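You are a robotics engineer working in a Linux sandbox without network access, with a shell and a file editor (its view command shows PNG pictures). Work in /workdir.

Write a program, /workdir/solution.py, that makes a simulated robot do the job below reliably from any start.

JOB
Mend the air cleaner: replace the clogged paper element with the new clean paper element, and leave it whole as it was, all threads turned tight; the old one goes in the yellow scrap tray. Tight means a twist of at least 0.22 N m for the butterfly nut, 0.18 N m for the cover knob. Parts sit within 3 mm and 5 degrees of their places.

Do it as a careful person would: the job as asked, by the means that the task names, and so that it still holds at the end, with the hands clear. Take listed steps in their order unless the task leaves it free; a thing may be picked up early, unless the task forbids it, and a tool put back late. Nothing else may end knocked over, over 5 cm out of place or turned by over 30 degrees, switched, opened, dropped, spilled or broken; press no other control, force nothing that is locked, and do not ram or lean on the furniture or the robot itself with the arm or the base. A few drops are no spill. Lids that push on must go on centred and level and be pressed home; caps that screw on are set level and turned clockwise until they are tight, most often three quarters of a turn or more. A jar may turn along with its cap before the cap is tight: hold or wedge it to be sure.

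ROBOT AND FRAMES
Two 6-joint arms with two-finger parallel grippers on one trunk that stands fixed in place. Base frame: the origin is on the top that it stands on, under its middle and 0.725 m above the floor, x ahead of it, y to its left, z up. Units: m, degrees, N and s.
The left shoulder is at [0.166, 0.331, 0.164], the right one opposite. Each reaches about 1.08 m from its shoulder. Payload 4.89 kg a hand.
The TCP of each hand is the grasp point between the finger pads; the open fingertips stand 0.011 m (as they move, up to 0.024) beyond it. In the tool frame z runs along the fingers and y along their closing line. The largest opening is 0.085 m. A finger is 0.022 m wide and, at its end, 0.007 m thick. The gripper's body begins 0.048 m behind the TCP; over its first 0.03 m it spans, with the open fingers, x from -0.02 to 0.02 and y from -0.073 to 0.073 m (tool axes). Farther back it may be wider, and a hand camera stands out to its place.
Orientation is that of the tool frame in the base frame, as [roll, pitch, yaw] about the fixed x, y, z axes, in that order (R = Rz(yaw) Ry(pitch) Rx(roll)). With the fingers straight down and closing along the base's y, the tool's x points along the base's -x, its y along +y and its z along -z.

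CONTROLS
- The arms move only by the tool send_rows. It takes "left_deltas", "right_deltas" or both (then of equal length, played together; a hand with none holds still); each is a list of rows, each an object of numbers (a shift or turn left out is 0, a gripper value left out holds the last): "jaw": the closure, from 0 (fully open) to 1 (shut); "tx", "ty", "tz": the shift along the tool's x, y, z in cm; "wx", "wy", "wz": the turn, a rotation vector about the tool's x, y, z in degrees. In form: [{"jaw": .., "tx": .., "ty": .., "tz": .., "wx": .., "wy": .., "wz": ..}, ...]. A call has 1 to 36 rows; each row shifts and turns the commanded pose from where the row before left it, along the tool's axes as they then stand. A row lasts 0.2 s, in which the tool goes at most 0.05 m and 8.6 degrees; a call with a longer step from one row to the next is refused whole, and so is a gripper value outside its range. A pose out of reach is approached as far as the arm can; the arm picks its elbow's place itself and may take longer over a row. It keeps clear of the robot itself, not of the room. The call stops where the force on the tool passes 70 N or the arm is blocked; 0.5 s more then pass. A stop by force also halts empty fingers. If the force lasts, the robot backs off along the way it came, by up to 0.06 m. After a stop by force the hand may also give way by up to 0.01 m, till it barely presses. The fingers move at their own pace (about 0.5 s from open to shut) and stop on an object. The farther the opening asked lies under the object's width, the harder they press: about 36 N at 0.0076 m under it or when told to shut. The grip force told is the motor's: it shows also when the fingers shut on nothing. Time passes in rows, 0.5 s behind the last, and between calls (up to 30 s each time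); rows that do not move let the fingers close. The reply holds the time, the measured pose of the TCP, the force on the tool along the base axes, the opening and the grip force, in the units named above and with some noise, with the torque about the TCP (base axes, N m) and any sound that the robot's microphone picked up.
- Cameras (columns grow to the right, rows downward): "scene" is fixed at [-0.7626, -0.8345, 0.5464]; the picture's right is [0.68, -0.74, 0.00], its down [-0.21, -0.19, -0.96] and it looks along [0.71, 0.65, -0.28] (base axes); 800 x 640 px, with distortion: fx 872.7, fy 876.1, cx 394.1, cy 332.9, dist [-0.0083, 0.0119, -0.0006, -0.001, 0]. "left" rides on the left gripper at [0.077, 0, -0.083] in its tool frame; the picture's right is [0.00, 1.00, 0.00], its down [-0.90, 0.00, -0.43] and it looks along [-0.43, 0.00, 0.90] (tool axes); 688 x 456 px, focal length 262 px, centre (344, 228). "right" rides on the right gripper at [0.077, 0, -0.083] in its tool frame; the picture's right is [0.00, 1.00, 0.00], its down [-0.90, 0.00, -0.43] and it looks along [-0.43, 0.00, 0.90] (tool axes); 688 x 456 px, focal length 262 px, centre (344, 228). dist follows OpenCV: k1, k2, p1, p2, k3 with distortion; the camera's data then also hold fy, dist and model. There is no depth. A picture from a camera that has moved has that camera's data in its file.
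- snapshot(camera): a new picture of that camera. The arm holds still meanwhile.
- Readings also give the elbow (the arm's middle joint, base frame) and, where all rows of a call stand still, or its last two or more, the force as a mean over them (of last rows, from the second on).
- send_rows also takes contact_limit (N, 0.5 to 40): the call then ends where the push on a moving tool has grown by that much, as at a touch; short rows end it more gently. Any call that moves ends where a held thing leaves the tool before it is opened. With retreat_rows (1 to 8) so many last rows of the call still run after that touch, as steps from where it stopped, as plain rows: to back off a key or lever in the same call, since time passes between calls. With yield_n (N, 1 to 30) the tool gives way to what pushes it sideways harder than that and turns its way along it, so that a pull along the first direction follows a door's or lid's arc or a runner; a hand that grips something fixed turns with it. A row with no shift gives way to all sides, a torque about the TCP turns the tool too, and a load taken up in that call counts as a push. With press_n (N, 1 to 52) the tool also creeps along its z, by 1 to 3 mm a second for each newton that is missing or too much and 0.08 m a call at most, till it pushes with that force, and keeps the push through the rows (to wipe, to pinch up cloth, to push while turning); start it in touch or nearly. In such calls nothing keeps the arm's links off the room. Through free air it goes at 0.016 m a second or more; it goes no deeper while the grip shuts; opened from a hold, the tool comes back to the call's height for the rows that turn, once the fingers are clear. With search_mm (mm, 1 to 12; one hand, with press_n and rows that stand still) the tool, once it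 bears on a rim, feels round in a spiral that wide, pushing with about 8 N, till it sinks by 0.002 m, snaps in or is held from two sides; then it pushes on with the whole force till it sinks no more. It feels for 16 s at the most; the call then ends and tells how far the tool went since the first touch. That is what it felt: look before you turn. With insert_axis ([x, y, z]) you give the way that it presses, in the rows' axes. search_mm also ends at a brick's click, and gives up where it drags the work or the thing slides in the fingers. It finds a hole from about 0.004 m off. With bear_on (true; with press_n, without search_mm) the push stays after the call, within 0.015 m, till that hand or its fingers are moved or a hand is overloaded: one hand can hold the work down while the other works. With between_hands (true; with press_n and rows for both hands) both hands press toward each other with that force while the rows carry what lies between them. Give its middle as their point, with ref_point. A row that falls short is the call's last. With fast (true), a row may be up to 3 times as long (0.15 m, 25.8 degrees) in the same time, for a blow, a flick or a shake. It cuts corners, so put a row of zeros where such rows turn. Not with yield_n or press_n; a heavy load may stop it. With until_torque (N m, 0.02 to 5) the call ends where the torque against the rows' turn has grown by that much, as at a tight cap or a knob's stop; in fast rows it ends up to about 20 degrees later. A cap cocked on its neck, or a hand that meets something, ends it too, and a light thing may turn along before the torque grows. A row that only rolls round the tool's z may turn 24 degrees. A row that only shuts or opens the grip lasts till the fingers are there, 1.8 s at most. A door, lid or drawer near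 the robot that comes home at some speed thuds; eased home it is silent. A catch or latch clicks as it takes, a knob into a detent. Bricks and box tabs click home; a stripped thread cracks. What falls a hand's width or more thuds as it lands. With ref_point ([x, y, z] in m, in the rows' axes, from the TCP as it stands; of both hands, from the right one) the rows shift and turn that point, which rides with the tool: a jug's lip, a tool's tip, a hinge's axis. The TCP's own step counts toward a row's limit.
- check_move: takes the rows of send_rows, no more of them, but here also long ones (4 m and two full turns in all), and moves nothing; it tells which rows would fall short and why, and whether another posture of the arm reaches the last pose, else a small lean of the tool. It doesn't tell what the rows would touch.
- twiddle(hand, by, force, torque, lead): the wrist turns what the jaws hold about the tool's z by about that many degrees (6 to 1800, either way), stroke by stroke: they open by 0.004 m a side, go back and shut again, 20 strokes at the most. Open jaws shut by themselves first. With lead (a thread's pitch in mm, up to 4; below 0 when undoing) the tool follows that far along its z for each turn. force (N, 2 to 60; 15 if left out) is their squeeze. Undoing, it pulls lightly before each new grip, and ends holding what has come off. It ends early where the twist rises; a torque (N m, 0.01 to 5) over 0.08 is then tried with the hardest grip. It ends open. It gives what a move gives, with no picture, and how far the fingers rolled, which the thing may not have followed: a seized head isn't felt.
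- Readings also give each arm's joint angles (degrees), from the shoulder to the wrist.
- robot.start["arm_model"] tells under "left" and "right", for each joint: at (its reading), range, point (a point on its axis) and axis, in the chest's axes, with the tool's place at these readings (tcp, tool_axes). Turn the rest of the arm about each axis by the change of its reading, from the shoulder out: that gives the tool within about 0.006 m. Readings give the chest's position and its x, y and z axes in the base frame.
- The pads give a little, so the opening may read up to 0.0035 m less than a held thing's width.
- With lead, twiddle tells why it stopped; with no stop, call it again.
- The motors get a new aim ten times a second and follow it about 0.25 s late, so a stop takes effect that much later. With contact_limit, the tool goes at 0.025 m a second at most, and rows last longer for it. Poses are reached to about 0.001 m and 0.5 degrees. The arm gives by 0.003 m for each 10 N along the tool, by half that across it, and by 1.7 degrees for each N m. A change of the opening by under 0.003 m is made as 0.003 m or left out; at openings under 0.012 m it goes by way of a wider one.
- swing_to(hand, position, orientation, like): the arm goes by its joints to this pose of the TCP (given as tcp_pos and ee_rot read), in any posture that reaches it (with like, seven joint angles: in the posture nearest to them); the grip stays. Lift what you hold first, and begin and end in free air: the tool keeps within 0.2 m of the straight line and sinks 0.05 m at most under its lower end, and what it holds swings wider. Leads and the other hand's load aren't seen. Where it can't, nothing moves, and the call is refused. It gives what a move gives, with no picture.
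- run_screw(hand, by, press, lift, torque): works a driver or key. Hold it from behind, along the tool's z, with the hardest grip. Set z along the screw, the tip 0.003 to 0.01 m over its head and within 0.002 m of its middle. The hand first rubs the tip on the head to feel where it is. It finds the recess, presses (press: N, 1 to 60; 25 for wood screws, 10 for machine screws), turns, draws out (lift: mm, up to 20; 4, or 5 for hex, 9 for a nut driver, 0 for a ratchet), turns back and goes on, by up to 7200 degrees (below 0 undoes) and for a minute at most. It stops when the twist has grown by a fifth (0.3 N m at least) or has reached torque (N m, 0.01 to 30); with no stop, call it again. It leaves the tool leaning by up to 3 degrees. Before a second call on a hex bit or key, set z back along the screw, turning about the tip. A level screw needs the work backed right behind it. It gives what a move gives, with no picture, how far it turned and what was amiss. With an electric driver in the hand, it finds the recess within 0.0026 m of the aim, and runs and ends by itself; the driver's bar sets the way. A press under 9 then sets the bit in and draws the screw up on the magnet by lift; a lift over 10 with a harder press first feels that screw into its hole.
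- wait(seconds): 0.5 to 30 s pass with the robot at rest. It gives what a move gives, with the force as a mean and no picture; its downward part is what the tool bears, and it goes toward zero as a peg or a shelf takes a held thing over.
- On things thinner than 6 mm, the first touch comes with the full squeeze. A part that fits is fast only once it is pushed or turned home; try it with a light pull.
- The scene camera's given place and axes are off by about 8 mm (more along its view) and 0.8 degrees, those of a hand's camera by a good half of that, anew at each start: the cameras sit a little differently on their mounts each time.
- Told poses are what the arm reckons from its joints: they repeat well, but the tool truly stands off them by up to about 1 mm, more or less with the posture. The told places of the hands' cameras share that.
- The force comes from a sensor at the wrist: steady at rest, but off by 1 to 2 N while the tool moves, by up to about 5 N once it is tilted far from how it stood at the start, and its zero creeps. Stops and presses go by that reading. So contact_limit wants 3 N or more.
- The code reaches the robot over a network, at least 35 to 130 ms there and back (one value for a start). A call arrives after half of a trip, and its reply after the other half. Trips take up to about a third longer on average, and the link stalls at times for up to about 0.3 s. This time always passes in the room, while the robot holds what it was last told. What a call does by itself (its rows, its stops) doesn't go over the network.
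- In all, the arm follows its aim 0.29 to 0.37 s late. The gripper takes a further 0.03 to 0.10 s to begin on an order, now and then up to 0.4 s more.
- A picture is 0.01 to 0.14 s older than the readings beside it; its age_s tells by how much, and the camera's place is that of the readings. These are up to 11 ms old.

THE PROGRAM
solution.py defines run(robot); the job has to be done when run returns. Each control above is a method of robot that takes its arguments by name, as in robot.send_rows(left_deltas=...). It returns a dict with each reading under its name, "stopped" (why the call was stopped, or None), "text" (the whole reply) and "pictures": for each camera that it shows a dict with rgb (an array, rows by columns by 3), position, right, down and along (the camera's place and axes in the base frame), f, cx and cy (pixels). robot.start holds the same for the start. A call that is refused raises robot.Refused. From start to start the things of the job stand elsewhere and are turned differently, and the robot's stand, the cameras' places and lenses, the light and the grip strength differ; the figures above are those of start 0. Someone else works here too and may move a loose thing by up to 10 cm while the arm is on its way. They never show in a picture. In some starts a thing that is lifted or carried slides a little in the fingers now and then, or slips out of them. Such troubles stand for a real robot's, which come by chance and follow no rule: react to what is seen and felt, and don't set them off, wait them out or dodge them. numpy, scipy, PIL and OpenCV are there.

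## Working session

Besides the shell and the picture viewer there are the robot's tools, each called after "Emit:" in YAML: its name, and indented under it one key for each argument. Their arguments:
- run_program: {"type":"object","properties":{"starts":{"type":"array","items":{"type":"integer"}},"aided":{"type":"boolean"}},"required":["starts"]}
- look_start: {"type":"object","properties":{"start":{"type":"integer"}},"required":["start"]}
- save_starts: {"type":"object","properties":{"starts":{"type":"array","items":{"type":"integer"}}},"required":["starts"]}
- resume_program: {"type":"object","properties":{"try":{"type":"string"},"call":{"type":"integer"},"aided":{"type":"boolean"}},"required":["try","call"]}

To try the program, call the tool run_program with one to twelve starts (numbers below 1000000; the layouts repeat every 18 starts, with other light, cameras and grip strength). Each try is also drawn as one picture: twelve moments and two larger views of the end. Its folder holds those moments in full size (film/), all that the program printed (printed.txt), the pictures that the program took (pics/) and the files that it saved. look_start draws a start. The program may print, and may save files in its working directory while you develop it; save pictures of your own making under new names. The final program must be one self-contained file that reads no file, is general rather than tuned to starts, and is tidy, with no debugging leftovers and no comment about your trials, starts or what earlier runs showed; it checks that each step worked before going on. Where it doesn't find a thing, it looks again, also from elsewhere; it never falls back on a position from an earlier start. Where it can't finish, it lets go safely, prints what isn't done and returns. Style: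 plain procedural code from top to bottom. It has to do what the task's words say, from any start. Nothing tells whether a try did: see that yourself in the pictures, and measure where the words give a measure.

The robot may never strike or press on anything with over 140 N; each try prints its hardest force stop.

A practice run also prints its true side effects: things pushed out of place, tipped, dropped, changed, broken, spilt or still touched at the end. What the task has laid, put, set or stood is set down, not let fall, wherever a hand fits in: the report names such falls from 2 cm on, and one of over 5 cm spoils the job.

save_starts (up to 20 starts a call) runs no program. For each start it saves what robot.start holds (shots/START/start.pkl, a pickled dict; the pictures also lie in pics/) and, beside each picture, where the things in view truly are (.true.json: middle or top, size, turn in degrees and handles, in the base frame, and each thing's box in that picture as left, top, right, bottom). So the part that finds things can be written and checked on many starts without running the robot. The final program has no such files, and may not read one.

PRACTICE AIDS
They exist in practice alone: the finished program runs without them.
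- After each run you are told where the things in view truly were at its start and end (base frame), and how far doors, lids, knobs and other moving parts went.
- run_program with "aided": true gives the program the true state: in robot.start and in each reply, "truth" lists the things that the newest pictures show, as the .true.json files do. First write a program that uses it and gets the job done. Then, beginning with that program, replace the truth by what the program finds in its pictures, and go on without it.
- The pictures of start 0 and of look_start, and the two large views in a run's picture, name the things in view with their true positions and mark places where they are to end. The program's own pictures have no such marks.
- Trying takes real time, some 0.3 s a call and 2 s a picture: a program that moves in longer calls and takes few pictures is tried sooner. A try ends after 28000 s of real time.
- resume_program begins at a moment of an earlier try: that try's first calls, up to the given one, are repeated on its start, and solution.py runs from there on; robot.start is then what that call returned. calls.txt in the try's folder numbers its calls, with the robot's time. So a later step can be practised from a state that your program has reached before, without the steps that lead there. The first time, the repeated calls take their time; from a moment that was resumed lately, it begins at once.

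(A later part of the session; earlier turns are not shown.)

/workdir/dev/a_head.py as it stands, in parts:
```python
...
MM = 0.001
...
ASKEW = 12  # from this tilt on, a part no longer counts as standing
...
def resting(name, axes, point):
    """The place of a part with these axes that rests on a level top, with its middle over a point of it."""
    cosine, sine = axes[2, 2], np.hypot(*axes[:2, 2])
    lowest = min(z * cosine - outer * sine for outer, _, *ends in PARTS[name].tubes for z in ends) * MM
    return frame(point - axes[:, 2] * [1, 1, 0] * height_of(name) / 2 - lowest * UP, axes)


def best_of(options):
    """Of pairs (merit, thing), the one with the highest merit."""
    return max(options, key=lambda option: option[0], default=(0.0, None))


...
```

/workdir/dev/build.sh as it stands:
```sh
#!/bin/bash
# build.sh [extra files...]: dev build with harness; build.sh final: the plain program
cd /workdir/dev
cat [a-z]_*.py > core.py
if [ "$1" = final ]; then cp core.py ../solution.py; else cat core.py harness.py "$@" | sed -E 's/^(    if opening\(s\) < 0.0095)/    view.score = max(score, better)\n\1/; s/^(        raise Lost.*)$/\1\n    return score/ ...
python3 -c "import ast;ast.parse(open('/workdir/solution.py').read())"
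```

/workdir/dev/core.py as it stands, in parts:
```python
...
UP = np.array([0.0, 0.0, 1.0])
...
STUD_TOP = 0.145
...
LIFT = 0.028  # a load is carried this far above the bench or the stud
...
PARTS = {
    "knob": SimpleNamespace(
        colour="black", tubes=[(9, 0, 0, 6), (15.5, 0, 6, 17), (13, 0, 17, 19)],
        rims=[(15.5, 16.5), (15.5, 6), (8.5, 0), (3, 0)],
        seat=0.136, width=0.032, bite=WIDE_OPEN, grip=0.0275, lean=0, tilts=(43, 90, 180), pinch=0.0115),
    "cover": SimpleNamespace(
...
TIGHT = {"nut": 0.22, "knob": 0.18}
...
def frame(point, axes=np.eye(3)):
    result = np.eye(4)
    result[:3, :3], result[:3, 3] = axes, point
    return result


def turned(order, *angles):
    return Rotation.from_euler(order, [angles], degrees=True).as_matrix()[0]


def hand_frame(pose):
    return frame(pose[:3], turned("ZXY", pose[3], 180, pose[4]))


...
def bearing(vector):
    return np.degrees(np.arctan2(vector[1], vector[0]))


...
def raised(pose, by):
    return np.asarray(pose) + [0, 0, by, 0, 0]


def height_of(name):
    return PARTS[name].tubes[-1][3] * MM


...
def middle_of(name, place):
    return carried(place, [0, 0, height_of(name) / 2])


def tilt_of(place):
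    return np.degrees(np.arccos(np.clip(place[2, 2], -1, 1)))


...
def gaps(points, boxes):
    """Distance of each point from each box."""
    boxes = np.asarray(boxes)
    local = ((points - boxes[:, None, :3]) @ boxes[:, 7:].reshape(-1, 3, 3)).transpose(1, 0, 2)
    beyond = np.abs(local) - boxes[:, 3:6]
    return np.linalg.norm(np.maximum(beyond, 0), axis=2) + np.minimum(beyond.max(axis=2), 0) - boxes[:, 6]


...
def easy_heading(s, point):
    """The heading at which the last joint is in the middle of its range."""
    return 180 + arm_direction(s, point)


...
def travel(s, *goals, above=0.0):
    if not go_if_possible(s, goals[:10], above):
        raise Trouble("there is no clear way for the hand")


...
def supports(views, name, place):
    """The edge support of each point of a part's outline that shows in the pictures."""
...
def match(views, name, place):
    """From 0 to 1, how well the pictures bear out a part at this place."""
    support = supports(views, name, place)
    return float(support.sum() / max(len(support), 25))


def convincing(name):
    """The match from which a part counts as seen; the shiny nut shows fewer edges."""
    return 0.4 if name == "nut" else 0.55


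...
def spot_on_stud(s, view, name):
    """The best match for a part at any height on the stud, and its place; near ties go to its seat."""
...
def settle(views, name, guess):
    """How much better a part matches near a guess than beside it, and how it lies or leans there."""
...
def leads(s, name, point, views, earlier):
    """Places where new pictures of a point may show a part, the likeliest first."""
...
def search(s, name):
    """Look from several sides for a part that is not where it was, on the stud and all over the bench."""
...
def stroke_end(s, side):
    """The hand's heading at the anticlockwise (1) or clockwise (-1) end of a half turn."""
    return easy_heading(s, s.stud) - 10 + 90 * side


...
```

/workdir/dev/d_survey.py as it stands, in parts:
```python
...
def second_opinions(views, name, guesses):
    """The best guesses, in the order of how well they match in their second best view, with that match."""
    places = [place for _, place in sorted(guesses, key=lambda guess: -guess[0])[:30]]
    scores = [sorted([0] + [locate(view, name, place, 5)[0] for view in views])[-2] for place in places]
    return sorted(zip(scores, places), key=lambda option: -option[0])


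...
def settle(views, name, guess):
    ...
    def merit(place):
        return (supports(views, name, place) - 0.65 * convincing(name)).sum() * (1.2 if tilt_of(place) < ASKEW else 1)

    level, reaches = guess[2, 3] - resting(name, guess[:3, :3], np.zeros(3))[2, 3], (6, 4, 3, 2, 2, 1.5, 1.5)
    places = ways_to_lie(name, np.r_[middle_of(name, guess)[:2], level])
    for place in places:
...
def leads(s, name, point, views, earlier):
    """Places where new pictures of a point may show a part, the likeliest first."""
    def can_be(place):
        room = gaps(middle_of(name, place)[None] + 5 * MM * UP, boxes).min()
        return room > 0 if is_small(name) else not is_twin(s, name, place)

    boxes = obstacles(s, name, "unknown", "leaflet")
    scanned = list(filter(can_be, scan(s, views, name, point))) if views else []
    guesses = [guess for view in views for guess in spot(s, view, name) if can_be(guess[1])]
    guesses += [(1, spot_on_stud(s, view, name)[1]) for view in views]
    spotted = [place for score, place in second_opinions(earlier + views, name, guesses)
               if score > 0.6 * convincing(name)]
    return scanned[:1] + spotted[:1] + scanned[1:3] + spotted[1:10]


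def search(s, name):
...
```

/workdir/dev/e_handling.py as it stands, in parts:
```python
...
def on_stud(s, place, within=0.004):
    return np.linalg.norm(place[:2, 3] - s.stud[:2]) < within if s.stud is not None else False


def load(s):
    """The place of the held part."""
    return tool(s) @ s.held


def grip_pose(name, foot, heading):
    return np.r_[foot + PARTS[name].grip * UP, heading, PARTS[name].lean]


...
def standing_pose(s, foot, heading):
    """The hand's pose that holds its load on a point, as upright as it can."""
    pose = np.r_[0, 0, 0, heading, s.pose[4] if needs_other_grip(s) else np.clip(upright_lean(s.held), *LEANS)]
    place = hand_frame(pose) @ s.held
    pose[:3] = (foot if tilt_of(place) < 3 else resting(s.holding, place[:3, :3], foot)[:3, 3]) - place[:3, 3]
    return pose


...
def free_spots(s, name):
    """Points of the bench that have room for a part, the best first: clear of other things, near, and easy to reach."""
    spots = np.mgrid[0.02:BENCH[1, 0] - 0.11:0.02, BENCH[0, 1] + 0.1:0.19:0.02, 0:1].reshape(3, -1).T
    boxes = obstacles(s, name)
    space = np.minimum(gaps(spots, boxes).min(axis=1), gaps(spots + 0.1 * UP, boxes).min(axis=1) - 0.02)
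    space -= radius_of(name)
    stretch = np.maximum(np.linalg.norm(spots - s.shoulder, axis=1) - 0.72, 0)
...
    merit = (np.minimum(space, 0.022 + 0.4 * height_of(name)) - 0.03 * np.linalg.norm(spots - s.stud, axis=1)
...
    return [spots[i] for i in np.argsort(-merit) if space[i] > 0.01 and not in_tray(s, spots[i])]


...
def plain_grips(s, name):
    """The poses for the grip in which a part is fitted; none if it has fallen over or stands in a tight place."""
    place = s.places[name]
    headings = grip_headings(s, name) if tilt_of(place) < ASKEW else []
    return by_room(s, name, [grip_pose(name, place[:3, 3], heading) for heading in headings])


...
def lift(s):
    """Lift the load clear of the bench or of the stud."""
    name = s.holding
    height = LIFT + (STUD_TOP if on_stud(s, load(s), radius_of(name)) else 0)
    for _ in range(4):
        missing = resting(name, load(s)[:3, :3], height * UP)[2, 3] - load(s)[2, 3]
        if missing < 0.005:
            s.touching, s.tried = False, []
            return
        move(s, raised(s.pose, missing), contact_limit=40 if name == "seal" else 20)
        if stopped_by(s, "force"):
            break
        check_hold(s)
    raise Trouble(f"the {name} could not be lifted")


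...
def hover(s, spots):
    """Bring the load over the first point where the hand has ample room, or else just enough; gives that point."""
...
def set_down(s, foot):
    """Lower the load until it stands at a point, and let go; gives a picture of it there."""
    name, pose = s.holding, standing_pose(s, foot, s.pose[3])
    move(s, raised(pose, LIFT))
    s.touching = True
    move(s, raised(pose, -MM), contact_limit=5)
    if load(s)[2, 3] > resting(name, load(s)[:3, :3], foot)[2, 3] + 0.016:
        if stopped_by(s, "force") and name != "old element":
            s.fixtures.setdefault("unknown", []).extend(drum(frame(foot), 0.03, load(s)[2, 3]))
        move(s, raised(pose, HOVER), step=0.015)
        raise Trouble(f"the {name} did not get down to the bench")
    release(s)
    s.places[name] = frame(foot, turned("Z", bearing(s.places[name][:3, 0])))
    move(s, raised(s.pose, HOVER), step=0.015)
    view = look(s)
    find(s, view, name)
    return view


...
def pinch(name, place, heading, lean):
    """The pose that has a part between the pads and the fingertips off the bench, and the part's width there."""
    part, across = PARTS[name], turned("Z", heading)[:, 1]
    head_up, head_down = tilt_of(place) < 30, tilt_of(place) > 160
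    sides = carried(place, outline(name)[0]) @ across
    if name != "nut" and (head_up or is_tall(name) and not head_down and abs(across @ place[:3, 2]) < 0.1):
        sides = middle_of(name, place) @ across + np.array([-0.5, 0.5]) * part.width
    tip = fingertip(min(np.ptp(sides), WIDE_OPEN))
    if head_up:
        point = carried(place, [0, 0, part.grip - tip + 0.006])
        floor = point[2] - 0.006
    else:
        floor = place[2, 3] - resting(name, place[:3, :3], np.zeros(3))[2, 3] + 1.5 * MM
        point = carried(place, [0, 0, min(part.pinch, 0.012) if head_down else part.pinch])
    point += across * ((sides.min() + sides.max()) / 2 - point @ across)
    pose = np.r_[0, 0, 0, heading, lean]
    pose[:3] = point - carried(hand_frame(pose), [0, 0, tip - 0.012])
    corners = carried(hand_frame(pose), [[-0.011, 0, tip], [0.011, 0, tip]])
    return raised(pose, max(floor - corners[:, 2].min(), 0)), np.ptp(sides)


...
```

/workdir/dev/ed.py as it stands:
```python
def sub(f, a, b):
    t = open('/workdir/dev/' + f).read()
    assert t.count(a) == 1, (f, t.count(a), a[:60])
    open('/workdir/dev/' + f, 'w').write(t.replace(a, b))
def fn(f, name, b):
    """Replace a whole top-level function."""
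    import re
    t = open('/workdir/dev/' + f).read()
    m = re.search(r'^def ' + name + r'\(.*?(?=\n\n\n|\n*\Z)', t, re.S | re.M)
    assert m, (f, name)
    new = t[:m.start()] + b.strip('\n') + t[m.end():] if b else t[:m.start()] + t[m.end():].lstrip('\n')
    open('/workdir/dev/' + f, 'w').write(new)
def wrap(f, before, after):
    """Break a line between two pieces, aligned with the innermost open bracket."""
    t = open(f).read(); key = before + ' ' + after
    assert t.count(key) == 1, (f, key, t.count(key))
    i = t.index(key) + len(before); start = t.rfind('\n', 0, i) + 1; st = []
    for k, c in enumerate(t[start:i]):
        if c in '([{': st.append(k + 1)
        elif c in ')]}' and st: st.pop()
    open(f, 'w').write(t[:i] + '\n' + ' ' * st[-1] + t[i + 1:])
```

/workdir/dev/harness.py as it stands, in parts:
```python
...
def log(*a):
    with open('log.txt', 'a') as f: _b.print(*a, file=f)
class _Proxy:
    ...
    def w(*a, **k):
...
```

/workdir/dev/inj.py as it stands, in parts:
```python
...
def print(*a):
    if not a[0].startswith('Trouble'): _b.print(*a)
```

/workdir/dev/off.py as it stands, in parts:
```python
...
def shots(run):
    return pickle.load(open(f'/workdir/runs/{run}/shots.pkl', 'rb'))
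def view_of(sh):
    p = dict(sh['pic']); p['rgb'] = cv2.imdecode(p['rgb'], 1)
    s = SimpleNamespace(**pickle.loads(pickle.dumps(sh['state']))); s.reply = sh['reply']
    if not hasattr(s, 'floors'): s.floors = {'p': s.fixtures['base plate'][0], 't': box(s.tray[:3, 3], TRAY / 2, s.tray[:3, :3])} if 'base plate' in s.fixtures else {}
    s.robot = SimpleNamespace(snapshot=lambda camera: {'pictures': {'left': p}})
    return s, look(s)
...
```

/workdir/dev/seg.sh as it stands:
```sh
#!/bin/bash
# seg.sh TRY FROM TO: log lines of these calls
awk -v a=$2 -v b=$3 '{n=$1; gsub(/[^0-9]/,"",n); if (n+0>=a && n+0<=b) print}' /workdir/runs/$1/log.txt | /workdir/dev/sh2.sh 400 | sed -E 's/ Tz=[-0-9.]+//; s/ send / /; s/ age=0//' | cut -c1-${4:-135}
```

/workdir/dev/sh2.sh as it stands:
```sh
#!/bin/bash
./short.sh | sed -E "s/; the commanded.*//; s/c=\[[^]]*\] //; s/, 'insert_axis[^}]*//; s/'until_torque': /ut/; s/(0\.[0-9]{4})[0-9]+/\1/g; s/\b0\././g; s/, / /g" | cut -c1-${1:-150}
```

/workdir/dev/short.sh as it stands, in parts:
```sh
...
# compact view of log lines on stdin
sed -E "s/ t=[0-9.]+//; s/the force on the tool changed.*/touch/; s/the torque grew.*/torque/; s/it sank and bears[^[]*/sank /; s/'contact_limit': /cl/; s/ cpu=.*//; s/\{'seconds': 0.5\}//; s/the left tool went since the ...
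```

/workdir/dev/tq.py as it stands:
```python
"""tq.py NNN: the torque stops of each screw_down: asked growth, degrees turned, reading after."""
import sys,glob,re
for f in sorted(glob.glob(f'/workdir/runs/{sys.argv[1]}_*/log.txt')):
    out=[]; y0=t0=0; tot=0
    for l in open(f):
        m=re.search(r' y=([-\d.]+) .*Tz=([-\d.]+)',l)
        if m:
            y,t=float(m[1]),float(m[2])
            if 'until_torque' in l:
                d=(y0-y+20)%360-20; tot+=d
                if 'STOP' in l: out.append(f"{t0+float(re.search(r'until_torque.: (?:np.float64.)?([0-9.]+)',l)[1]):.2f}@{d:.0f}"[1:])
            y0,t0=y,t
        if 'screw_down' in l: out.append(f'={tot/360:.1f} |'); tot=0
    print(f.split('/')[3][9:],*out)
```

View /tmp/m.png

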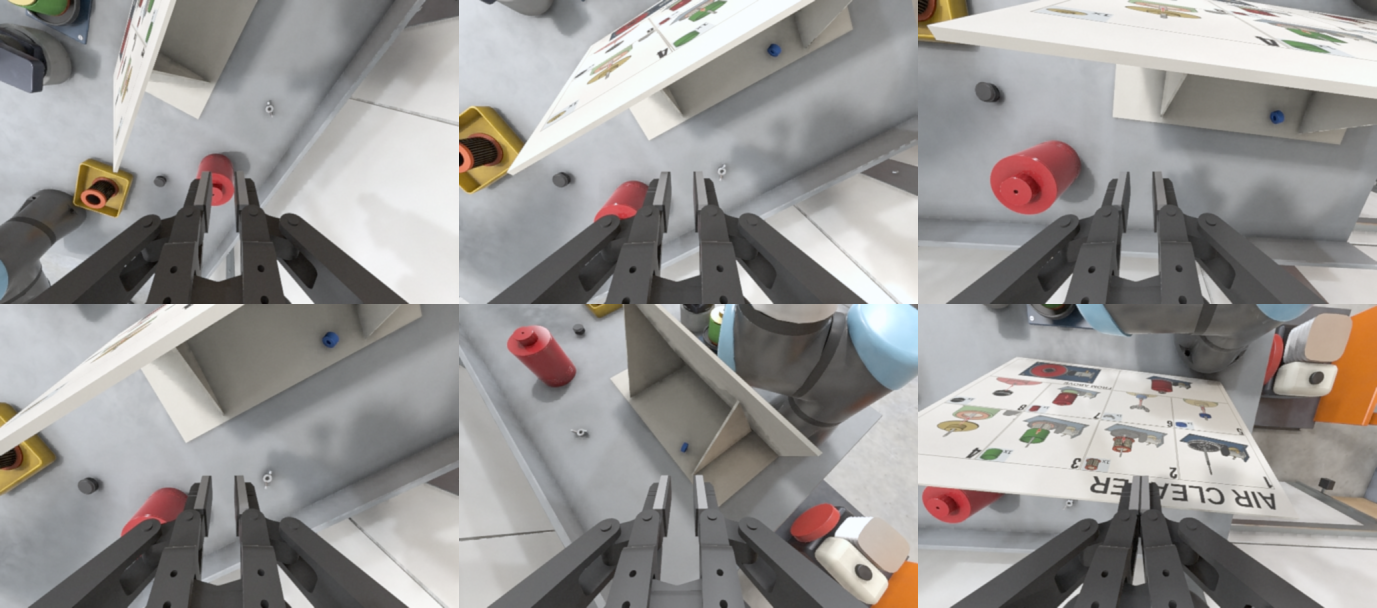

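```bash
cd /workdir/dev; python3 - <<'E'
from ed import *
sub('e_handling.py','''    merit = (np.minimum(space, 0.022 + 0.4 * height_of(name)) - 0.03 * np.linalg.norm(spots - s.stud, axis=1)
             - 0.02 * (spots[:, 0] < 0.09) - 0.3 * stretch)
''','''    screened = np.any([gaps(points + 0.2 * UP, boxes) < 0.02 for points in np.linspace(spots, s.stud, 12)], axis=(0, 2))
    merit = (np.minimum(space, 0.022 + 0.4 * height_of(name)) - 0.03 * np.linalg.norm(spots - s.stud, axis=1)
             - 0.02 * (spots[:, 0] < 0.09) - 0.3 * stretch - 0.04 * screened)
''')
E
./build.sh; cat > t17.py <<'E'
"""Parking dry run on recorded states: spot and highest point of the way there and back."""
from off import *
import re
from multiprocessing import Pool
def one(f):
    x = next(x for x in pickle.load(open(f, 'rb')) if x['state'] and x['state']['stud'] is not None)
    s = view_of(x)[0]; s.reply = dict(s.reply); out = []; top = []
    def mv(s, *w, **k): top.append(max(p[2] for p in w)); s.pose = np.array(w[-1]); return True
    core.move = mv; core.in_reach = lambda *a: True; core.check_hold = lambda s: None; core.note_moves = lambda *a: []
    def hold(n, pose):
        s.holding, s.held = n, np.linalg.inv(hand_frame(pose)) @ s.places[n]; s.reply['left_opening'] = PARTS[n].width
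    t = time.time()
    try:
        for n in ("knob", "cover", "nut", "seal", "lid", "foam", "old element"):
            pose = grip_pose(n, s.places[n][:3, 3], stroke_end(s, 1) if n in TIGHT else easy_heading(s, s.stud)); hold(n, pose)
            s.pose = raised(pose, STUD_TOP + LIFT - PARTS[n].seat); z = s.pose[2]
            foot = core.hover(s, [s.tray[:3, 3]] if 'old' in n else free_spots(s, n)); s.places[n] = frame(foot, turned('Z', bearing((hand_frame(s.pose) @ s.held)[:3, 0]))); s.holding = None
            out.append(f"{n[:2]}{foot[0]*100:.0f},{foot[1]*100:.0f}" + (f"^{(top[-1]-z)*100:.0f}" if top[-1] > z + .015 else ''))
        for n in ("new element", "foam", "lid", "seal", "nut", "cover", "knob"):
            pose = plain_grips(s, n)[0]; hold(n, pose); s.pose = raised(pose, LIFT)
            core.travel(s, standing_pose(s, s.stud + (STUD_TOP + LIFT) * UP, stroke_end(s, 1) if n in TIGHT else easy_heading(s, s.stud)))
            if top[-1] > s.pose[2] + .015: out.append(f"<{n[:2]}^{(top[-1]-s.pose[2])*100:.0f}")
            s.places[n] = frame(s.stud + PARTS[n].seat * UP); s.holding = None
    except (Trouble, IndexError) as e: out.append(f'FAIL {n} {e}')
    return int(re.findall(r'\d+', f)[-1]) % 18, *out, f'{time.time()-t:.0f}s'
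fs = {int(re.findall(r'\d+', f)[-1]) % 18: f for f in sorted(glob.glob('/workdir/runs/03[58]_*/shots.pkl'))}
with Pool(2) as p:
    for r in p.imap(one, [fs[k] for k in sorted(fs) if len(sys.argv) < 2 or str(k) in sys.argv]): print(*r)
E
python3 t17.py
```

```text
0 kn14,14 co38,-14 nu20,16 se16,0 li28,-26 fo2,-18 ol18,-17 <co^2 19s
1 kn14,10 co34,-16 nu16,4 se20,10 li16,-4 fo10,-12 ol17,-27 17s
2 kn18,16 co40,-16 nu18,8 se22,12 li22,0 fo10,-14 ol22,-27 12s
3 kn14,12 co42,-10 nu16,6 se16,18 li16,-2 fo10,-12 ol17,-27 18s
4 kn14,12 co40,-14 nu16,18 se18,8 li10,-10 fo30,-6 ol20,-18 17s
5 kn16,2 co42,-12 nu18,18 se22,14 li10,-12 fo10,-22 ol23,-17 18s
6 kn18,16 co40,-18 nu18,8 se16,2 li26,12 fo26,-10 ol22,-27 12s
7 kn30,-18 co40,-10 nu28,-24 se10,-16^2 li36,-22 fo22,-8 ol17,-27 23s
8 kn18,16 co38,-12 nu18,8 se16,2 li12,-10 fo24,12 ol22,-27 13s
9 kn18,16 co40,-18 nu18,8 se22,12 li22,0 fo10,-14 ol22,-27 14s
10 kn18,16 co30,-8 nu18,8 se22,12 li26,18 fo10,-14 ol22,-27 12s
11 kn14,12 co30,-10 nu16,18 se20,12 li12,-10 fo44,-8 ol17,-27 20s
12 kn14,12 co40,-18 nu16,18 se18,8 li24,-28 fo2,-18 ol18,-17 20s
13 kn12,10 co36,-16 nu18,14 se16,6 li16,-2 fo26,-8 ol17,-22 <fo^2 16s
14 kn10,-10 co38,-12 nu30,-22 se10,-16 li38,-24 fo2,-20 ol17,-27 <fo^7 31s
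15 kn16,16 co34,-8^2 nu22,18 se22,12 li16,-6 fo32,-22 ol17,-22 13s
16 kn14,6 co36,-22 nu14,-6 se10,-10 li18,-12 fo2,-16 ol17,-27 25s
17 kn14,12 co34,-22 nu16,18 se20,14 li14,-26 fo16,0 ol16,-12 <ne^2 17s
```

```bash
cd /workdir/dev; cat > t18.py <<'E'
"""t18.py TRY lo hi name: replay a search on its recorded pictures."""
from off import *
run, lo, hi, name = sys.argv[1], int(sys.argv[2]), int(sys.argv[3]), sys.argv[4]
sh = [x for x in shots(run) if lo < x['n'] <= hi]
from itertools import groupby
ims = []
for k, g in groupby(sh, key=lambda x: tuple(x['state']['places'][name].ravel().round(5))):
    g = list(g); vs = [view_of(x)[1] for x in g]; guess = g[0]['state']['places'][name]
    d = np.mean([np.linalg.norm(v.camera[:3, 3] - middle_of(name, guess)) for v in vs])
    sc, p = settle(vs[:3], name, guess)
    print(g[0]['n'], len(g), f'd{d:.2f}', np.round(middle_of(name, guess) * 1000), f't{tilt_of(guess):.0f} -> {sc:.2f}', np.round(middle_of(name, p) * 1000), f't{tilt_of(p):.0f} m{match(vs[:3], name, p):.2f}')
E
(python3 t18.py 038_start85 265 475 nut > /tmp/a.txt &  python3 t18.py 038_start85 670 812 nut > /tmp/b.txt; wait); cat /tmp/a.txt; echo; cat /tmp/b.txt; ./seg.sh 038_start85 262 265; ./seg.sh 038_start85 668 670
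```

```text
270 3 d0.28 [ 20. 173.   5.] t0 -> 0.07 [ 34. 167.  13.] t87 m0.30
279 3 d0.23 [-24. 122.   9.] t0 -> 0.14 [-24. 122.   3.] t22 m0.31
288 3 d0.19 [139. 216.  61.] t132 -> 0.18 [134. 208.  57.] t78 m0.43
297 3 d0.19 [ 63. 123.   9.] t0 -> 0.11 [ 61. 130.  11.] t90 m0.32
308 3 d0.23 [-24. 294.   9.] t0 -> 0.11 [-35. 291.  13.] t83 m0.38
323 3 d0.19 [112. 191.  60.] t90 -> 0.16 [122. 194.  61.] t108 m0.42
332 3 d0.19 [135. 202.  61.] t132 -> 0.16 [128. 196.  63.] t110 m0.43
341 3 d0.19 [124. 217.  61.] t132 -> 0.21 [113. 221.  56.] t116 m0.47
350 3 d0.25 [113. 221.  56.] t116 -> 0.21 [135. 216.  49.] t119 m0.49
366 3 d0.31 [ 63. 294.   9.] t0 -> -0.01 [ 68. 291.   1.] t74 m0.19
442 3 d0.27 [-10.  69.   8.] t90 -> 0.05 [-14.  54.   6.] t86 m0.28
451 3 d0.23 [ 69. 200.   9.] t132 -> 0.09 [ 70. 187.  13.] t83 m0.42
460 3 d0.19 [ 84. 107.   8.] t90 -> 0.06 [100. 104.  15.] t102 m0.26
469 3 d0.19 [ 20. 171. 107.] t0 -> 0.30 [ 20. 171. 108.] t1 m0.49

674 3 d0.28 [122. 163.   5.] t0 -> -0.01 [ 97. 172.  18.] t70 m0.05
683 3 d0.19 [176. 198.   9.] t132 -> 0.27 [175. 198.   8.] t134 m0.49
692 3 d0.19 [ 64. 121.   9.] t0 -> 0.26 [ 64. 121.   1.] t21 m0.40
701 3 d0.30 [ 64. 293.   9.] t0 -> 0.02 [ 71. 290.   8.] t88 m0.17
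788 3 d0.19 [107. 108.  27.] t90 -> 0.09 [111. 116.  27.] t89 m0.28
797 3 d0.19 [ 24. 178. 108.] t90 -> 0.05 [ 24. 182. 105.] t87 m0.30
806 3 d0.19 [120. 126.  27.] t90 -> 0.08 [111. 117.  24.] t87 m0.30
 .262 p=[.0199 .171 .1346] y=-166.9 F=[-1.7 -4.6 -2.4] o=.0157 g=26.3 
 .263 wait p=[.0199 .171 .1348] y=-166.9 F=[-1.2 -4.6 -2.4] o=.0157 g=27.1 
[263] unscrew nut -> tilt=1.0 yaw=167 held=[ .4 .9 27.3]
 .264 {cl20} p=[.0205 .1719 .1801] y=-166.9 F=[.3 .1 -.7] o=.0 g=20.9 STOP the held thing left the tool
[265] !! check_hold None: Trouble('the nut is no longer in the fingers')
 .669 p=[.1213 .1635 .103] y=-176.9 F=[.1 .4 -.3] o=.0 g=22.5 STOP the held thing left the tool
[670] !! check_hold None: Trouble('the nut is no longer in the fingers')
```

```bash
cd /workdir/dev; cat t12.py | head -30; ls -la /tmp/jobs.pkl; python3 - <<'E'
from ed import *
sub('d_survey.py','''        return (supports(views, name, place) - 0.65 * convincing(name)).sum() * (1.2 if tilt_of(place) < ASKEW else 1)

    level, reaches = guess[2, 3] - resting(name, guess[:3, :3], np.zeros(3))[2, 3], (6, 4, 3, 2, 2, 1.5, 1.5)
''','''        surplus = (supports(views, name, place) - 0.65 * convincing(name)).sum()
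        return surplus * (1.2 if tilt_of(place) < ASKEW else 1) - 100 * (underside(name, place) < -4 * MM)

    level, reaches = underside(name, guess), (6, 4, 3, 2, 2, 1.5, 1.5)
''')
sub('a_head.py','''def best_of(options):''','''def underside(name, place):
    """The height of a part's lowest point."""
    return place[2, 3] - resting(name, place[:3, :3], np.zeros(3))[2, 3]


def best_of(options):''')
sub('e_handling.py','place[2, 3] - resting(name, place[:3, :3], np.zeros(3))[2, 3] + 1.5 * MM','underside(name, place) + 1.5 * MM')
sub('e_handling.py','resting(name, load(s)[:3, :3], height * UP)[2, 3] - load(s)[2, 3]','height - underside(name, load(s))')
sub('e_handling.py','load(s)[2, 3] > resting(name, load(s)[:3, :3], foot)[2, 3] + 0.016','underside(name, load(s)) > foot[2] + 0.016')
sub('d_survey.py','''    guesses += [(1, spot_on_stud(s, view, name)[1]) for view in views]
    spotted = [place for score, place in second_opinions(earlier + views, name, guesses)
               if score > 0.6 * convincing(name)]
    return scanned[:1] + spotted[:1] + scanned[1:3] + spotted[1:10]
''','''    guesses += [(1, spot_on_stud(s, view, name)[1]) for view in views]
    spotted = [place for score, place in second_opinions(earlier + views, name, guesses)
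               if score > 0.6 * convincing(name)]
    fallen_back = [place for place in spotted if on_stud(s, place) and on_stud(s, frame(point), 0.01)]
    return fallen_back[:1] + scanned[:1] + spotted[:1] + scanned[1:3] + spotted[1:10]
''')
E
./build.sh
```

```text
"""settle on the jobs of t10.py; results to /tmp/res.pkl"""
from off import *
from multiprocessing import Pool
jobs = pickle.load(open('/tmp/jobs.pkl', 'rb'))
def go(i):
    run, name, P, tilt, g, ok = jobs[i]; V = [view_of(x)[1] for x in g]; t = time.process_time()
    return settle(V, name, g[0]['state']['places'][name]) + (time.process_time() - t,)
if __name__ == '__main__':
    cv2.setNumThreads(1); R = Pool(2).map(go, range(len(jobs)), 1); pickle.dump(R, open('/tmp/res.pkl', 'wb')); print('cpu', np.mean([r[2] for r in R]))
    for name in NAMES:
        Q = sorted([(r[0], bool(np.linalg.norm(middle_of(name, r[1]) - j[2]) < max(.012, .6 * radius_of(name))), j[3], tilt_of(r[1]), np.linalg.norm(middle_of(name, r[1]) - j[2])) for r, j in zip(R, jobs) if j[1] == name], reverse=True)
        print(name, 'TRUE', ' '.join(f"{q[0]*100:.0f}" + (f"(t{q[2]}/{q[3]:.0f},e{q[4]*1000:.0f})" if q[2] or q[3] > 6 else '') for q in Q if q[1]), '\n    FALSE', ' '.join(f"{q[0]*100:.0f}" for q in Q if not q[1])[:60])
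-rw-r--r-- 1 agent agent 750727906 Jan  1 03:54 /tmp/jobs.pkl
```

```bash
cd /workdir/dev; cp /tmp/res.pkl /tmp/res0.pkl; time python3 t12.py > /tmp/t12.txt; cat > t19.py <<'E'
from off import *
jobs = pickle.load(open('/tmp/jobs.pkl', 'rb')); A = pickle.load(open('/tmp/res0.pkl', 'rb')); B = pickle.load(open('/tmp/res.pkl', 'rb')); print(len(jobs), len(A), len(B))
for j, a, b in zip(jobs, A, B):
    if abs(a[0] - b[0]) > 0.02: print(j[1], f"{a[0]:.2f}->{b[0]:.2f}", 'e', [int(np.linalg.norm(middle_of(j[1], r[1]) - j[2]) * 1000) for r in (a, b)], end='; ')
sh = [x for x in shots('038_start85') if 265 < x['n'] < 278]; s = view_of(sh[0])[0]
print([np.round(p[:3, 3] * 1000) for p in leads(s, 'nut', s.places['nut'][:3, 3], [view_of(x)[1] for x in sh], [])][:3])
E
python3 t19.py; grep -A1 "^nut\|^seal\|^knob" /tmp/t12.txt | cut -c1-420
```

```text
Still running in the background as job /tmp/bash_jobs.1000/ce123a3a1128 (pid 13071).
```

```bash
cat /tmp/bash_jobs.1000/ce123a3a1128/stdout | cut -c1-900; cd /workdir/dev
```

```text
597 196 597
foam 0.01->-0.02 e [188, 192]; lid 0.01->-0.01 e [108, 110]; nut 0.04->0.06 e [188, 191]; nut 0.11->0.08 e [204, 201]; nut -0.08->-0.04 e [302, 303]; nut -0.01->0.01 e [284, 284]; nut 0.12->0.10 e [258, 252]; nut 0.22->0.17 e [187, 181]; knob 0.12->0.15 e [207, 207]; knob 0.44->0.41 e [0, 0]; knob 0.08->0.05 e [164, 152]; knob 0.44->0.38 e [1, 1]; knob 0.46->0.44 e [1, 1]; seal 0.41->0.39 e [1, 0]; seal 0.15->0.40 e [11, 1]; seal 0.12->0.10 e [244, 247]; seal 0.26->0.33 e [213, 225]; seal 0.12->0.06 e [232, 231]; seal -0.11->-0.02 e [247, 246]; seal 0.12->0.09 e [275, 274]; knob 0.10->-0.00 e [194, 194]; knob 0.20->0.17 e [219, 218]; knob 0.16->0.04 e [88, 89]; nut 0.17->0.19 e [258, 257]; nut 0.24->0.18 e [273, 278]; nut 0.03->-0.01 e [325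, 326]; seal 0.15->0.09 e [47, 46]; seal 0.24->0.27 e [254, 255]; seal 0.12->0.25 e [84, 104]; knob 0.34->0.20 e [3, 5]; knob 0.01->0.03 e [370, 356];
knob TRUE 51 51 51 50 50 49 49 49(t35/41,e1) 49 48 48 48 46 46(t35/40,e1) 45(t180/179,e0) 45 45 45 44(t180/177,e1) 44 44 44 44 43(t180/180,e0) 43 42 41(t180/179,e1) 41 41(t90/88,e2) 40(t90/88,e1) 40 39(t90/89,e1) 38 38(t180/180,e1) 37(t180/178,e2) 37(t90/88,e1) 37(t90/88,e2) 37 36(t90/87,e1) 35(t180/178,e1) 35(t90/87,e1) 34 34(t90/88,e1) 33(t122/58,e4) 32(t90/89,e1) 32(t176/178,e1) 32 30(t90/88,e1) 27(t161/5,e3) 20(t
    FALSE 29 27 26 23 23 23 23 21 21 20 20 20 19 19 18 17 16 16 16 16 
--
nut TRUE 49 40 39 39 38(t132/133,e3) 38 38(t132/133,e3) 37 37(t132/133,e4) 37(t132/131,e6) 37 36 36 36 35 35 34(t6/2,e3) 33 33 32 31(t132/133,e2) 29(t132/131,e3) 29(t132/132,e4) 28(t115/113,e3) 28(t90/90,e3) 27(t90/81,e4) 22 14(t90/94,e5) 
    FALSE 28 23 23 22 20 20 20 19 19 19 19 19 19 18 18 18 18 17 17 17 
seal TRUE 58 58 57 57 57 56 56(t180/1,e2) 55 55 55 54 54(t180/4,e0) 54 54 53 52 50(t180/4,e4) 45(t0/21,e1) 44 44 40(t90/89,e1) 40(t16/16,e1) 39(t16/8,e1) 38 37 32(t90/91,e1) 31(t90/90,e2) 31(t90/91,e1) 31(t122/119,e1) 29(t90/90,e1) 27(t90/95,e0) 26(t90/96,e1) 24(t90/93,e1) 24(t90/97,e2) 15(t0/103,e9) 10(t122/103,e9) 
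    FALSE 33 27 25 24 21 19 16 13 12 11 11 10 9 9 8 8 7 6 6 6 4 3 -0 -
```

Emit:
run_program:
  starts: [89,90,91,94,97,103,104,106,115,122,124,133]

```text
start 89: the program ran to its end; ended at 1126 s after 636 calls; force stops 0; side effects: none; picture: runs/039_start89/film.png
truly, at the start (base frame, m): clean paper element middle [0.212, 0.065, 0.026], turned 179.0 degrees; cleaner cover middle [0.02, 0.12, 0.081], turned -90.0 degrees; cover knob middle [0.02, 0.12, 0.146], turned -90.0 degrees; air scrap top [0.153, -0.124, 0.004], turned -1.0 degrees; air cleaner leaflet middle [0.407, 0.135, 0.133], turned -103.0 degrees
truly, at the end (base frame, m): cleaner cover middle [0.02, 0.12, 0.081], turned -90.0 degrees; cover knob middle [0.02, 0.12, 0.146], turned -125.0 degrees; clogged paper element middle [0.154, -0.124, 0.03], turned -85.0 degrees; air scrap top [0.153, -0.124, 0.004], turned -1.0 degrees; yellow scrap tray middle [0.153, -0.124, 0.015], turned -1.0 degrees; air cleaner leaflet middle [0.407, 0.135, 0.133], turned -103.0 degrees
The air cleaner is mended.

start 90: the program ran to its end; ended at 1176 s after 668 calls; force stops 0; side effects: none; picture: runs/039_start90/film.png
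truly, at the start (base frame, m): clean paper element middle [0.191, 0.065, 0.026], turned 109.0 degrees; cleaner cover middle [0.02, 0.12, 0.081], turned -90.0 degrees; cover knob middle [0.02, 0.12, 0.146], turned -90.0 degrees; air scrap top [0.181, -0.168, 0.004], turned 24.0 degrees; yellow scrap tray middle [0.181, -0.168, 0.015], turned 24.0 degrees
truly, at the end (base frame, m): cleaner cover middle [0.021, 0.12, 0.081], turned -89.0 degrees; cover knob middle [0.02, 0.12, 0.146], turned -111.0 degrees; clogged paper element middle [0.183, -0.166, 0.03], turned -84.0 degrees; air scrap top [0.181, -0.168, 0.004], turned 24.0 degrees; air cleaner leaflet middle [0.371, 0.224, 0.133], turned -91.0 degrees; yellow scrap tray middle [0.181, -0.168, 0.015], turned 24.0 degrees
Trouble: the cover is no longer in the fingers
The air cleaner is mended.

start 91: the program ran to its end; ended at 1299 s after 723 calls; force stops 0; side effects: none; picture: runs/039_start91/film.png
truly, at the start (base frame, m): clean paper element middle [0.185, 0.173, 0.026], turned 133.0 degrees; cleaner cover middle [0.02, 0.12, 0.081], turned -90.0 degrees; cover knob middle [0.02, 0.12, 0.146], turned -90.0 degrees; air scrap top [0.17, -0.27, 0.004], turned -90.0 degrees
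truly, at the end (base frame, m): cleaner cover middle [0.02, 0.121, 0.081], turned -88.0 degrees; cover knob middle [0.02, 0.12, 0.146], turned -105.0 degrees; clogged paper element middle [0.172, -0.271, 0.03], turned -45.0 degrees; air scrap top [0.17, -0.27, 0.004], turned -90.0 degrees; air cleaner leaflet middle [0.399, 0.197, 0.133], turned -100.0 degrees
Trouble: the lid is not where it should be
Trouble: the lid is not where it should be
The air cleaner is mended.

start 94: the program ran to its end; ended at 1190 s after 674 calls; force stops 0; side effects: none; picture: runs/039_start94/film.png
truly, at the start (base frame, m): clean paper element middle [0.139, 0.001, 0.026], turned 58.0 degrees; cleaner cover middle [0.02, 0.12, 0.081], turned -90.0 degrees; cover knob middle [0.02, 0.12, 0.146], turned -90.0 degrees; air scrap top [0.196, -0.179, 0.004], turned -146.0 degrees; air cleaner leaflet middle [0.38, 0.252, 0.133], turned -101.0 degrees
truly, at the end (base frame, m): cleaner cover middle [0.019, 0.12, 0.081], turned -89.0 degrees; cover knob middle [0.02, 0.12, 0.146], turned -118.0 degrees; clogged paper element middle [0.197, -0.179, 0.03], turned -83.0 degrees; air scrap top [0.196, -0.179, 0.004], turned -146.0 degrees; air cleaner leaflet middle [0.38, 0.252, 0.133], turned -101.0 degrees; yellow scrap tray middle [0.196, -0.179, 0.015], turned -146.0 degrees
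The air cleaner is mended.

start 97: the program ran to its end; ended at 1164 s after 637 calls; force stops 0; side effects: none; picture: runs/039_start97/film.png
truly, at the start (base frame, m): clean paper element middle [0.102, -0.09, 0.026], turned 180.0 degrees; cleaner cover middle [0.02, 0.12, 0.081], turned -90.0 degrees; cover knob middle [0.02, 0.12, 0.146], turned -90.0 degrees; air scrap top [0.17, -0.27, 0.004], turned -90.0 degrees
truly, at the end (base frame, m): cleaner cover middle [0.02, 0.12, 0.081], turned -89.0 degrees; cover knob middle [0.02, 0.12, 0.146], turned -108.0 degrees; clogged paper element middle [0.171, -0.271, 0.03], turned -48.0 degrees; air cleaner leaflet middle [0.238, 0.238, 0.133], turned -93.0 degrees
The air cleaner is mended.

start 103: the program ran to its end; ended at 1145 s after 636 calls; force stops 0; side effects: none; picture: runs/039_start103/film.png
truly, at the start (base frame, m): clean paper element middle [0.122, 0.213, 0.026], turned 164.0 degrees; cleaner cover middle [0.02, 0.17, 0.081], turned -90.0 degrees; cover knob middle [0.02, 0.17, 0.146], turned -90.0 degrees; air cleaner leaflet middle [0.399, 0.225, 0.133], turned -103.0 degrees
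truly, at the end (base frame, m): cleaner cover middle [0.02, 0.171, 0.081], turned -90.0 degrees; cover knob middle [0.02, 0.17, 0.146], turned -27.0 degrees; clogged paper element middle [0.171, -0.219, 0.03], turned -51.0 degrees; air scrap top [0.17, -0.22, 0.004], turned -90.0 degrees; air cleaner leaflet middle [0.399, 0.225, 0.133], turned -103.0 degrees
The air cleaner is mended.

start 104: the program ran to its end; ended at 1268 s after 664 calls; force stops 0; side effects: none; picture: runs/039_start104/film.png
truly, at the start (base frame, m): clean paper element middle [0.222, -0.125, 0.026], turned -71.0 degrees; cleaner cover middle [0.02, 0.12, 0.081], turned -90.0 degrees; cover knob middle [0.02, 0.12, 0.146], turned -90.0 degrees; air scrap top [0.17, -0.27, 0.004], turned -90.0 degrees
truly, at the end (base frame, m): cleaner cover middle [0.02, 0.12, 0.081], turned -86.0 degrees; cover knob middle [0.02, 0.12, 0.146], turned -113.0 degrees; clogged paper element middle [0.172, -0.27, 0.03], turned -48.0 degrees; air cleaner leaflet middle [0.244, 0.225, 0.133], turned -92.0 degrees
Trouble: the foam is not where it should be
The air cleaner is mended.

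start 106: the program ran to its end; ended at 1227 s after 705 calls; force stops 0; side effects: none; picture: runs/039_start106/film.png
truly, at the start (base frame, m): clean paper element middle [0.128, 0.15, 0.026], turned -6.0 degrees; cleaner cover middle [0.02, 0.12, 0.081], turned -90.0 degrees; cover knob middle [0.02, 0.12, 0.146], turned -90.0 degrees
truly, at the end (base frame, m): cleaner cover middle [0.019, 0.12, 0.081], turned -89.0 degrees; cover knob middle [0.02, 0.12, 0.146], turned 55.0 degrees; clogged paper element middle [0.169, -0.271, 0.03], turned -48.0 degrees; air cleaner leaflet middle [0.335, 0.142, 0.133], turned -101.0 degrees
Trouble: the fingers did not close on the lid
The air cleaner is mended.

start 115: the program ran to its end; ended at 1168 s after 635 calls; force stops 0; side effects: none; picture: runs/039_start115/film.png
truly, at the start (base frame, m): clean paper element middle [0.102, -0.09, 0.026], turned 180.0 degrees; cleaner cover middle [0.02, 0.12, 0.081], turned -90.0 degrees; cover knob middle [0.02, 0.12, 0.146], turned -90.0 degrees; air scrap top [0.17, -0.27, 0.004], turned -90.0 degrees
truly, at the end (base frame, m): cleaner cover middle [0.019, 0.12, 0.081], turned -105.0 degrees; cover knob middle [0.02, 0.12, 0.146], turned -114.0 degrees; clogged paper element middle [0.169, -0.271, 0.03], turned -48.0 degrees; air cleaner leaflet middle [0.238, 0.238, 0.133], turned -93.0 degrees
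The air cleaner is mended.

start 122: the program ran to its end; ended at 1195 s after 642 calls; force stops 0; side effects: none; picture: runs/039_start122/film.png
truly, at the start (base frame, m): clean paper element middle [0.222, -0.125, 0.026], turned -71.0 degrees; cleaner cover middle [0.02, 0.12, 0.081], turned -90.0 degrees; cover knob middle [0.02, 0.12, 0.146], turned -90.0 degrees; air scrap top [0.17, -0.27, 0.004], turned -90.0 degrees; air cleaner leaflet middle [0.244, 0.225, 0.133], turned -92.0 degrees
truly, at the end (base frame, m): cleaner cover middle [0.02, 0.121, 0.081], turned -89.0 degrees; cover knob middle [0.02, 0.12, 0.146], turned -143.0 degrees; clogged paper element middle [0.171, -0.272, 0.03], turned -49.0 degrees; air cleaner leaflet middle [0.244, 0.225, 0.133], turned -92.0 degrees
The air cleaner is mended.

start 124: the program ran to its end; ended at 1188 s after 637 calls; force stops 0; side effects: none; picture: runs/039_start124/film.png
truly, at the start (base frame, m): clean paper element middle [0.128, 0.15, 0.026], turned -6.0 degrees; cleaner cover middle [0.02, 0.12, 0.081], turned -90.0 degrees; cover knob middle [0.02, 0.12, 0.146], turned -90.0 degrees
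truly, at the end (base frame, m): cleaner cover middle [0.019, 0.12, 0.081], turned -89.0 degrees; cover knob middle [0.02, 0.12, 0.146], turned -121.0 degrees; clogged paper element middle [0.171, -0.272, 0.03], turned -43.0 degrees; air scrap top [0.17, -0.27, 0.004], turned -90.0 degrees; air cleaner leaflet middle [0.333, 0.14, 0.133], turned -100.0 degrees
The air cleaner is mended.

start 133: the program ran to its end; ended at 1212 s after 644 calls; force stops 0; side effects: none; picture: runs/039_start133/film.png
truly, at the start (base frame, m): clean paper element middle [0.102, -0.09, 0.026], turned 180.0 degrees; cleaner cover middle [0.02, 0.12, 0.081], turned -90.0 degrees; cover knob middle [0.02, 0.12, 0.146], turned -90.0 degrees; air scrap top [0.17, -0.27, 0.004], turned -90.0 degrees; air cleaner leaflet middle [0.238, 0.238, 0.133], turned -93.0 degrees
truly, at the end (base frame, m): cleaner cover middle [0.02, 0.121, 0.081], turned -88.0 degrees; cover knob middle [0.02, 0.12, 0.146], turned 166.0 degrees; clogged paper element middle [0.169, -0.272, 0.03], turned -48.0 degrees; air cleaner leaflet middle [0.238, 0.238, 0.133], turned -93.0 degrees
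The air cleaner is mended.
```

```bash
cd /workdir/dev; python3 tq.py 039; for r in 94 106 91; do grep "search\|rescue\|shove\|!!" ../runs/039_start$r/log.txt | grep -v "^ " | cut -c1-90; echo; done; grep -h "leant\|heard" ../runs/039_*/log.txt | cut -c1-60,150-260; tail -32 ../runs/039_start103/log.txt | grep "spin {\|jaw 0.0000" | sed -E "s/np.float64//; s/(0\.[0-9]{3})[0-9]{3,}/\1/; s/ t=[0-9.]+//; s/until_torque/ut/; s/ p=\[[^]]*, ([0-9.]+)\]/ z=\1/" | cut -c1-105
```

```text
103 .14@45 .45@38 .45@6 =6.1 | .12@168 .37@0 .37@5 =6.0 |
104 .14@44 .44@65 .44@4 =6.2 | .11@174 .37@10 .38@5 =6.0 |
106 .14@52 .44@40 .44@4 =6.1 | .13@176 .36@10 .36@19 =6.6 |
115 .20@57 .48@26 .47@6 =6.1 | .19@173 .39@14 .39@2 =6.0 |
122 .13@44 .42@34 .43@22 =6.1 | .11@173 .36@34 .35@7 =6.4 |
124 .14@55 .42@43 .42@3 =6.1 | .11@172 .33@21 .34@2 =6.1 |
133 .18@46 .45@38 .45@3 =6.1 | .13@2 .36@15 .37@7 =6.1 |
89 .16@45 .45@43 .45@38 =6.2 | .16@175 .36@20 .37@7 =6.1 |
90 .15@177 .47@67 .45@5 =6.2 | .15@176 .37@8 .37@5 =6.0 |
91 .14@47 .44@43 .46@3 =6.1 | .14@168 .36@5 .36@1 =6.0 |
94 .16@179 .47@43 .46@15 =6.2 | .15@175 .39@14 .38@6 =6.1 |
97 .11@42 .41@50 .42@13 =6.2 | .10@174 .32@8 .33@2 =6.0 |
[470] search nut -> 0.3389 c=[0.1583 0.0606 0.0093] tilt=1.8 yaw=103 cpu=31.9
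[470] rescue nut ->  c=[0.1583 0.0606 0.0093] tilt=1.8 yaw=103 cpu=33.7

[390] !! put_on lid: Trouble('the fingers did not close on the lid')
[410] search lid -> 0.5912 c=[ 0.0343 -0.0863  0.004 ] tilt=0.7 yaw=-0 cpu=3.4
[448] search lid -> 0.5689 c=[0.1395 0.1408 0.0063] tilt=0.9 yaw=-0 cpu=3.2
[448] rescue lid ->  c=[0.1395 0.1408 0.0063] tilt=0.9 yaw=-0 cpu=6.2

[390] !! find lid: Trouble('the lid is not where it should be')
[409] search lid -> 0.6027 c=[ 0.0961 -0.008   0.0058] tilt=0.4 yaw=-0 cpu=3.9
[414] !! find lid: Trouble('the lid is not where it should be')
[433] search lid -> 0.5887 c=[ 0.0961 -0.008   0.0057] tilt=0.4 yaw=0 cpu=3.6
[471] search lid -> 0.5583 c=[0.1594 0.1807 0.0061] tilt=0.4 yaw=-0 cpu=3.3
[471] rescue lid ->  c=[0.1594 0.1807 0.0061] tilt=0.4 yaw=-0 cpu=8.3

    .606 jaw 0.0000  z=0.1652 y=-167.3 F=[0.2, -0.6, 1.0] Tz=0.0 o=0.0304 g=34.8  
    .607 spin {'ut': 0.14} z=0.1647 y=13.0 F=[4.3, -3.3, -1.5] Tz=0.04 o=0.0304 g=35.0  
    .611 jaw 0.0000  z=0.1643 y=-167.3 F=[2.5, -1.4, -0.6] Tz=-0.02 o=0.0304 g=35.1  
    .612 spin {'ut': 0.14} z=0.164 y=24.6 F=[0.3, 2.0, -1.1] Tz=-0.1 o=0.0304 g=35.1 STOP the torque grew
    .615 jaw 0.0000  z=0.1642 y=24.9 F=[-0.5, -2.5, 1.4] Tz=0.12 o=0.0304 g=34.2  
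    .616 spin {'ut': 0.24} z=0.1641 y=13.8 F=[1.6, -1.9, 1.3] Tz=0.15 o=0.0304 g=34.2  
    .620 jaw 0.0000  z=0.1642 y=-167.1 F=[0.3, 2.8, 1.6] Tz=0.24 o=0.0307 g=35.1  
    .621 spin {'ut': 0.13} z=0.1642 y=-167.5 F=[-0.1, 1.9, 0.0] Tz=-0.2 o=0.0304 g=34.8 STOP the torque g
    .624 jaw 0.0000  z=0.1634 y=-167.0 F=[-2.2, -0.4, -1.2] Tz=0.16 o=0.0304 g=34.5  
    .625 spin {'ut': 0.21} z=0.1633 y=-171.8 F=[-0.5, 1.2, -0.8] Tz=-0.33 o=0.0304 g=34.8 STOP the torque
```

```bash
cd /workdir/dev; python3 - <<'E'
import glob,re
R={0:[],1:[]}
for f in sorted(glob.glob('/workdir/runs/03[4589]_*/log.txt')):
    y0=0; after=None; k=0
    for l in open(f):
        m=re.search(r' y=([-\d.]+) .*Tz=([-\d.]+)',l)
        if m:
            y=float(m[1])
            if 'until_torque' in l:
                if after is not None: after+=(y0-y+20)%360-20
                elif 'STOP' in l: after=0
            y0=y
        if 'screw_down' in l and after is not None: R[min(k,1)].append((round(after),f.split('/')[3],l.split()[0])); after=None; k+=1
for k in R: R[k].sort(); print(R[k][:5],[r[0] for r in R[k]])
E
cat > ../solution.py <<'E'
def run(robot):
    def yaw():
        t = robot.snapshot(camera="left")["truth"]; t = t["things"] if isinstance(t, dict) else t
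        return [x["yaw"] for x in t if x["name"] == "cover knob"][0]
    out = [yaw()]
    robot.send_rows(left_deltas=[{"jaw": 1}, {}])
    for i in range(14):
        a = robot.wait(seconds=1)
        out.append((a["left_ft_torque"][2], yaw()))
        r = robot.send_rows(left_deltas=[{"wz": -1.5}])
    print(out)
E
```

```text
[(10, '034_start57', '[560]'), (16, '034_start55', '[552]'), (30, '038_start85', '[935]'), (32, '035_start75', '[518]'), (32, '039_start115', '[517]')] [10, 16, 30, 32, 32, 39, 40, 44, 44, 44, 45, 45, 46, 46, 46, 49, 50, 55, 56, 56, 56, 58, 58, 59, 60, 60, 61, 62, 62, 63, 69, 71, 75, 76, 76, 77, 79, 82, 85, 89, 90, 96, 97, 110, 114, 126]
[(6, '038_start82', '[625]'), (8, '034_start62', '[627]'), (11, '034_start55', '[750]'), (11, '035_start69', '[629]'), (14, '034_start57', '[668]')] [6, 8, 11, 11, 14, 14, 15, 15, 15, 16, 16, 18, 18, 18, 19, 19, 20, 20, 20, 21, 21, 22, 22, 22, 22, 22, 23, 24, 24, 24, 25, 27, 28, 28, 29, 30, 31, 32, 32, 33, 33, 38, 40, 82, 137, 155]
```

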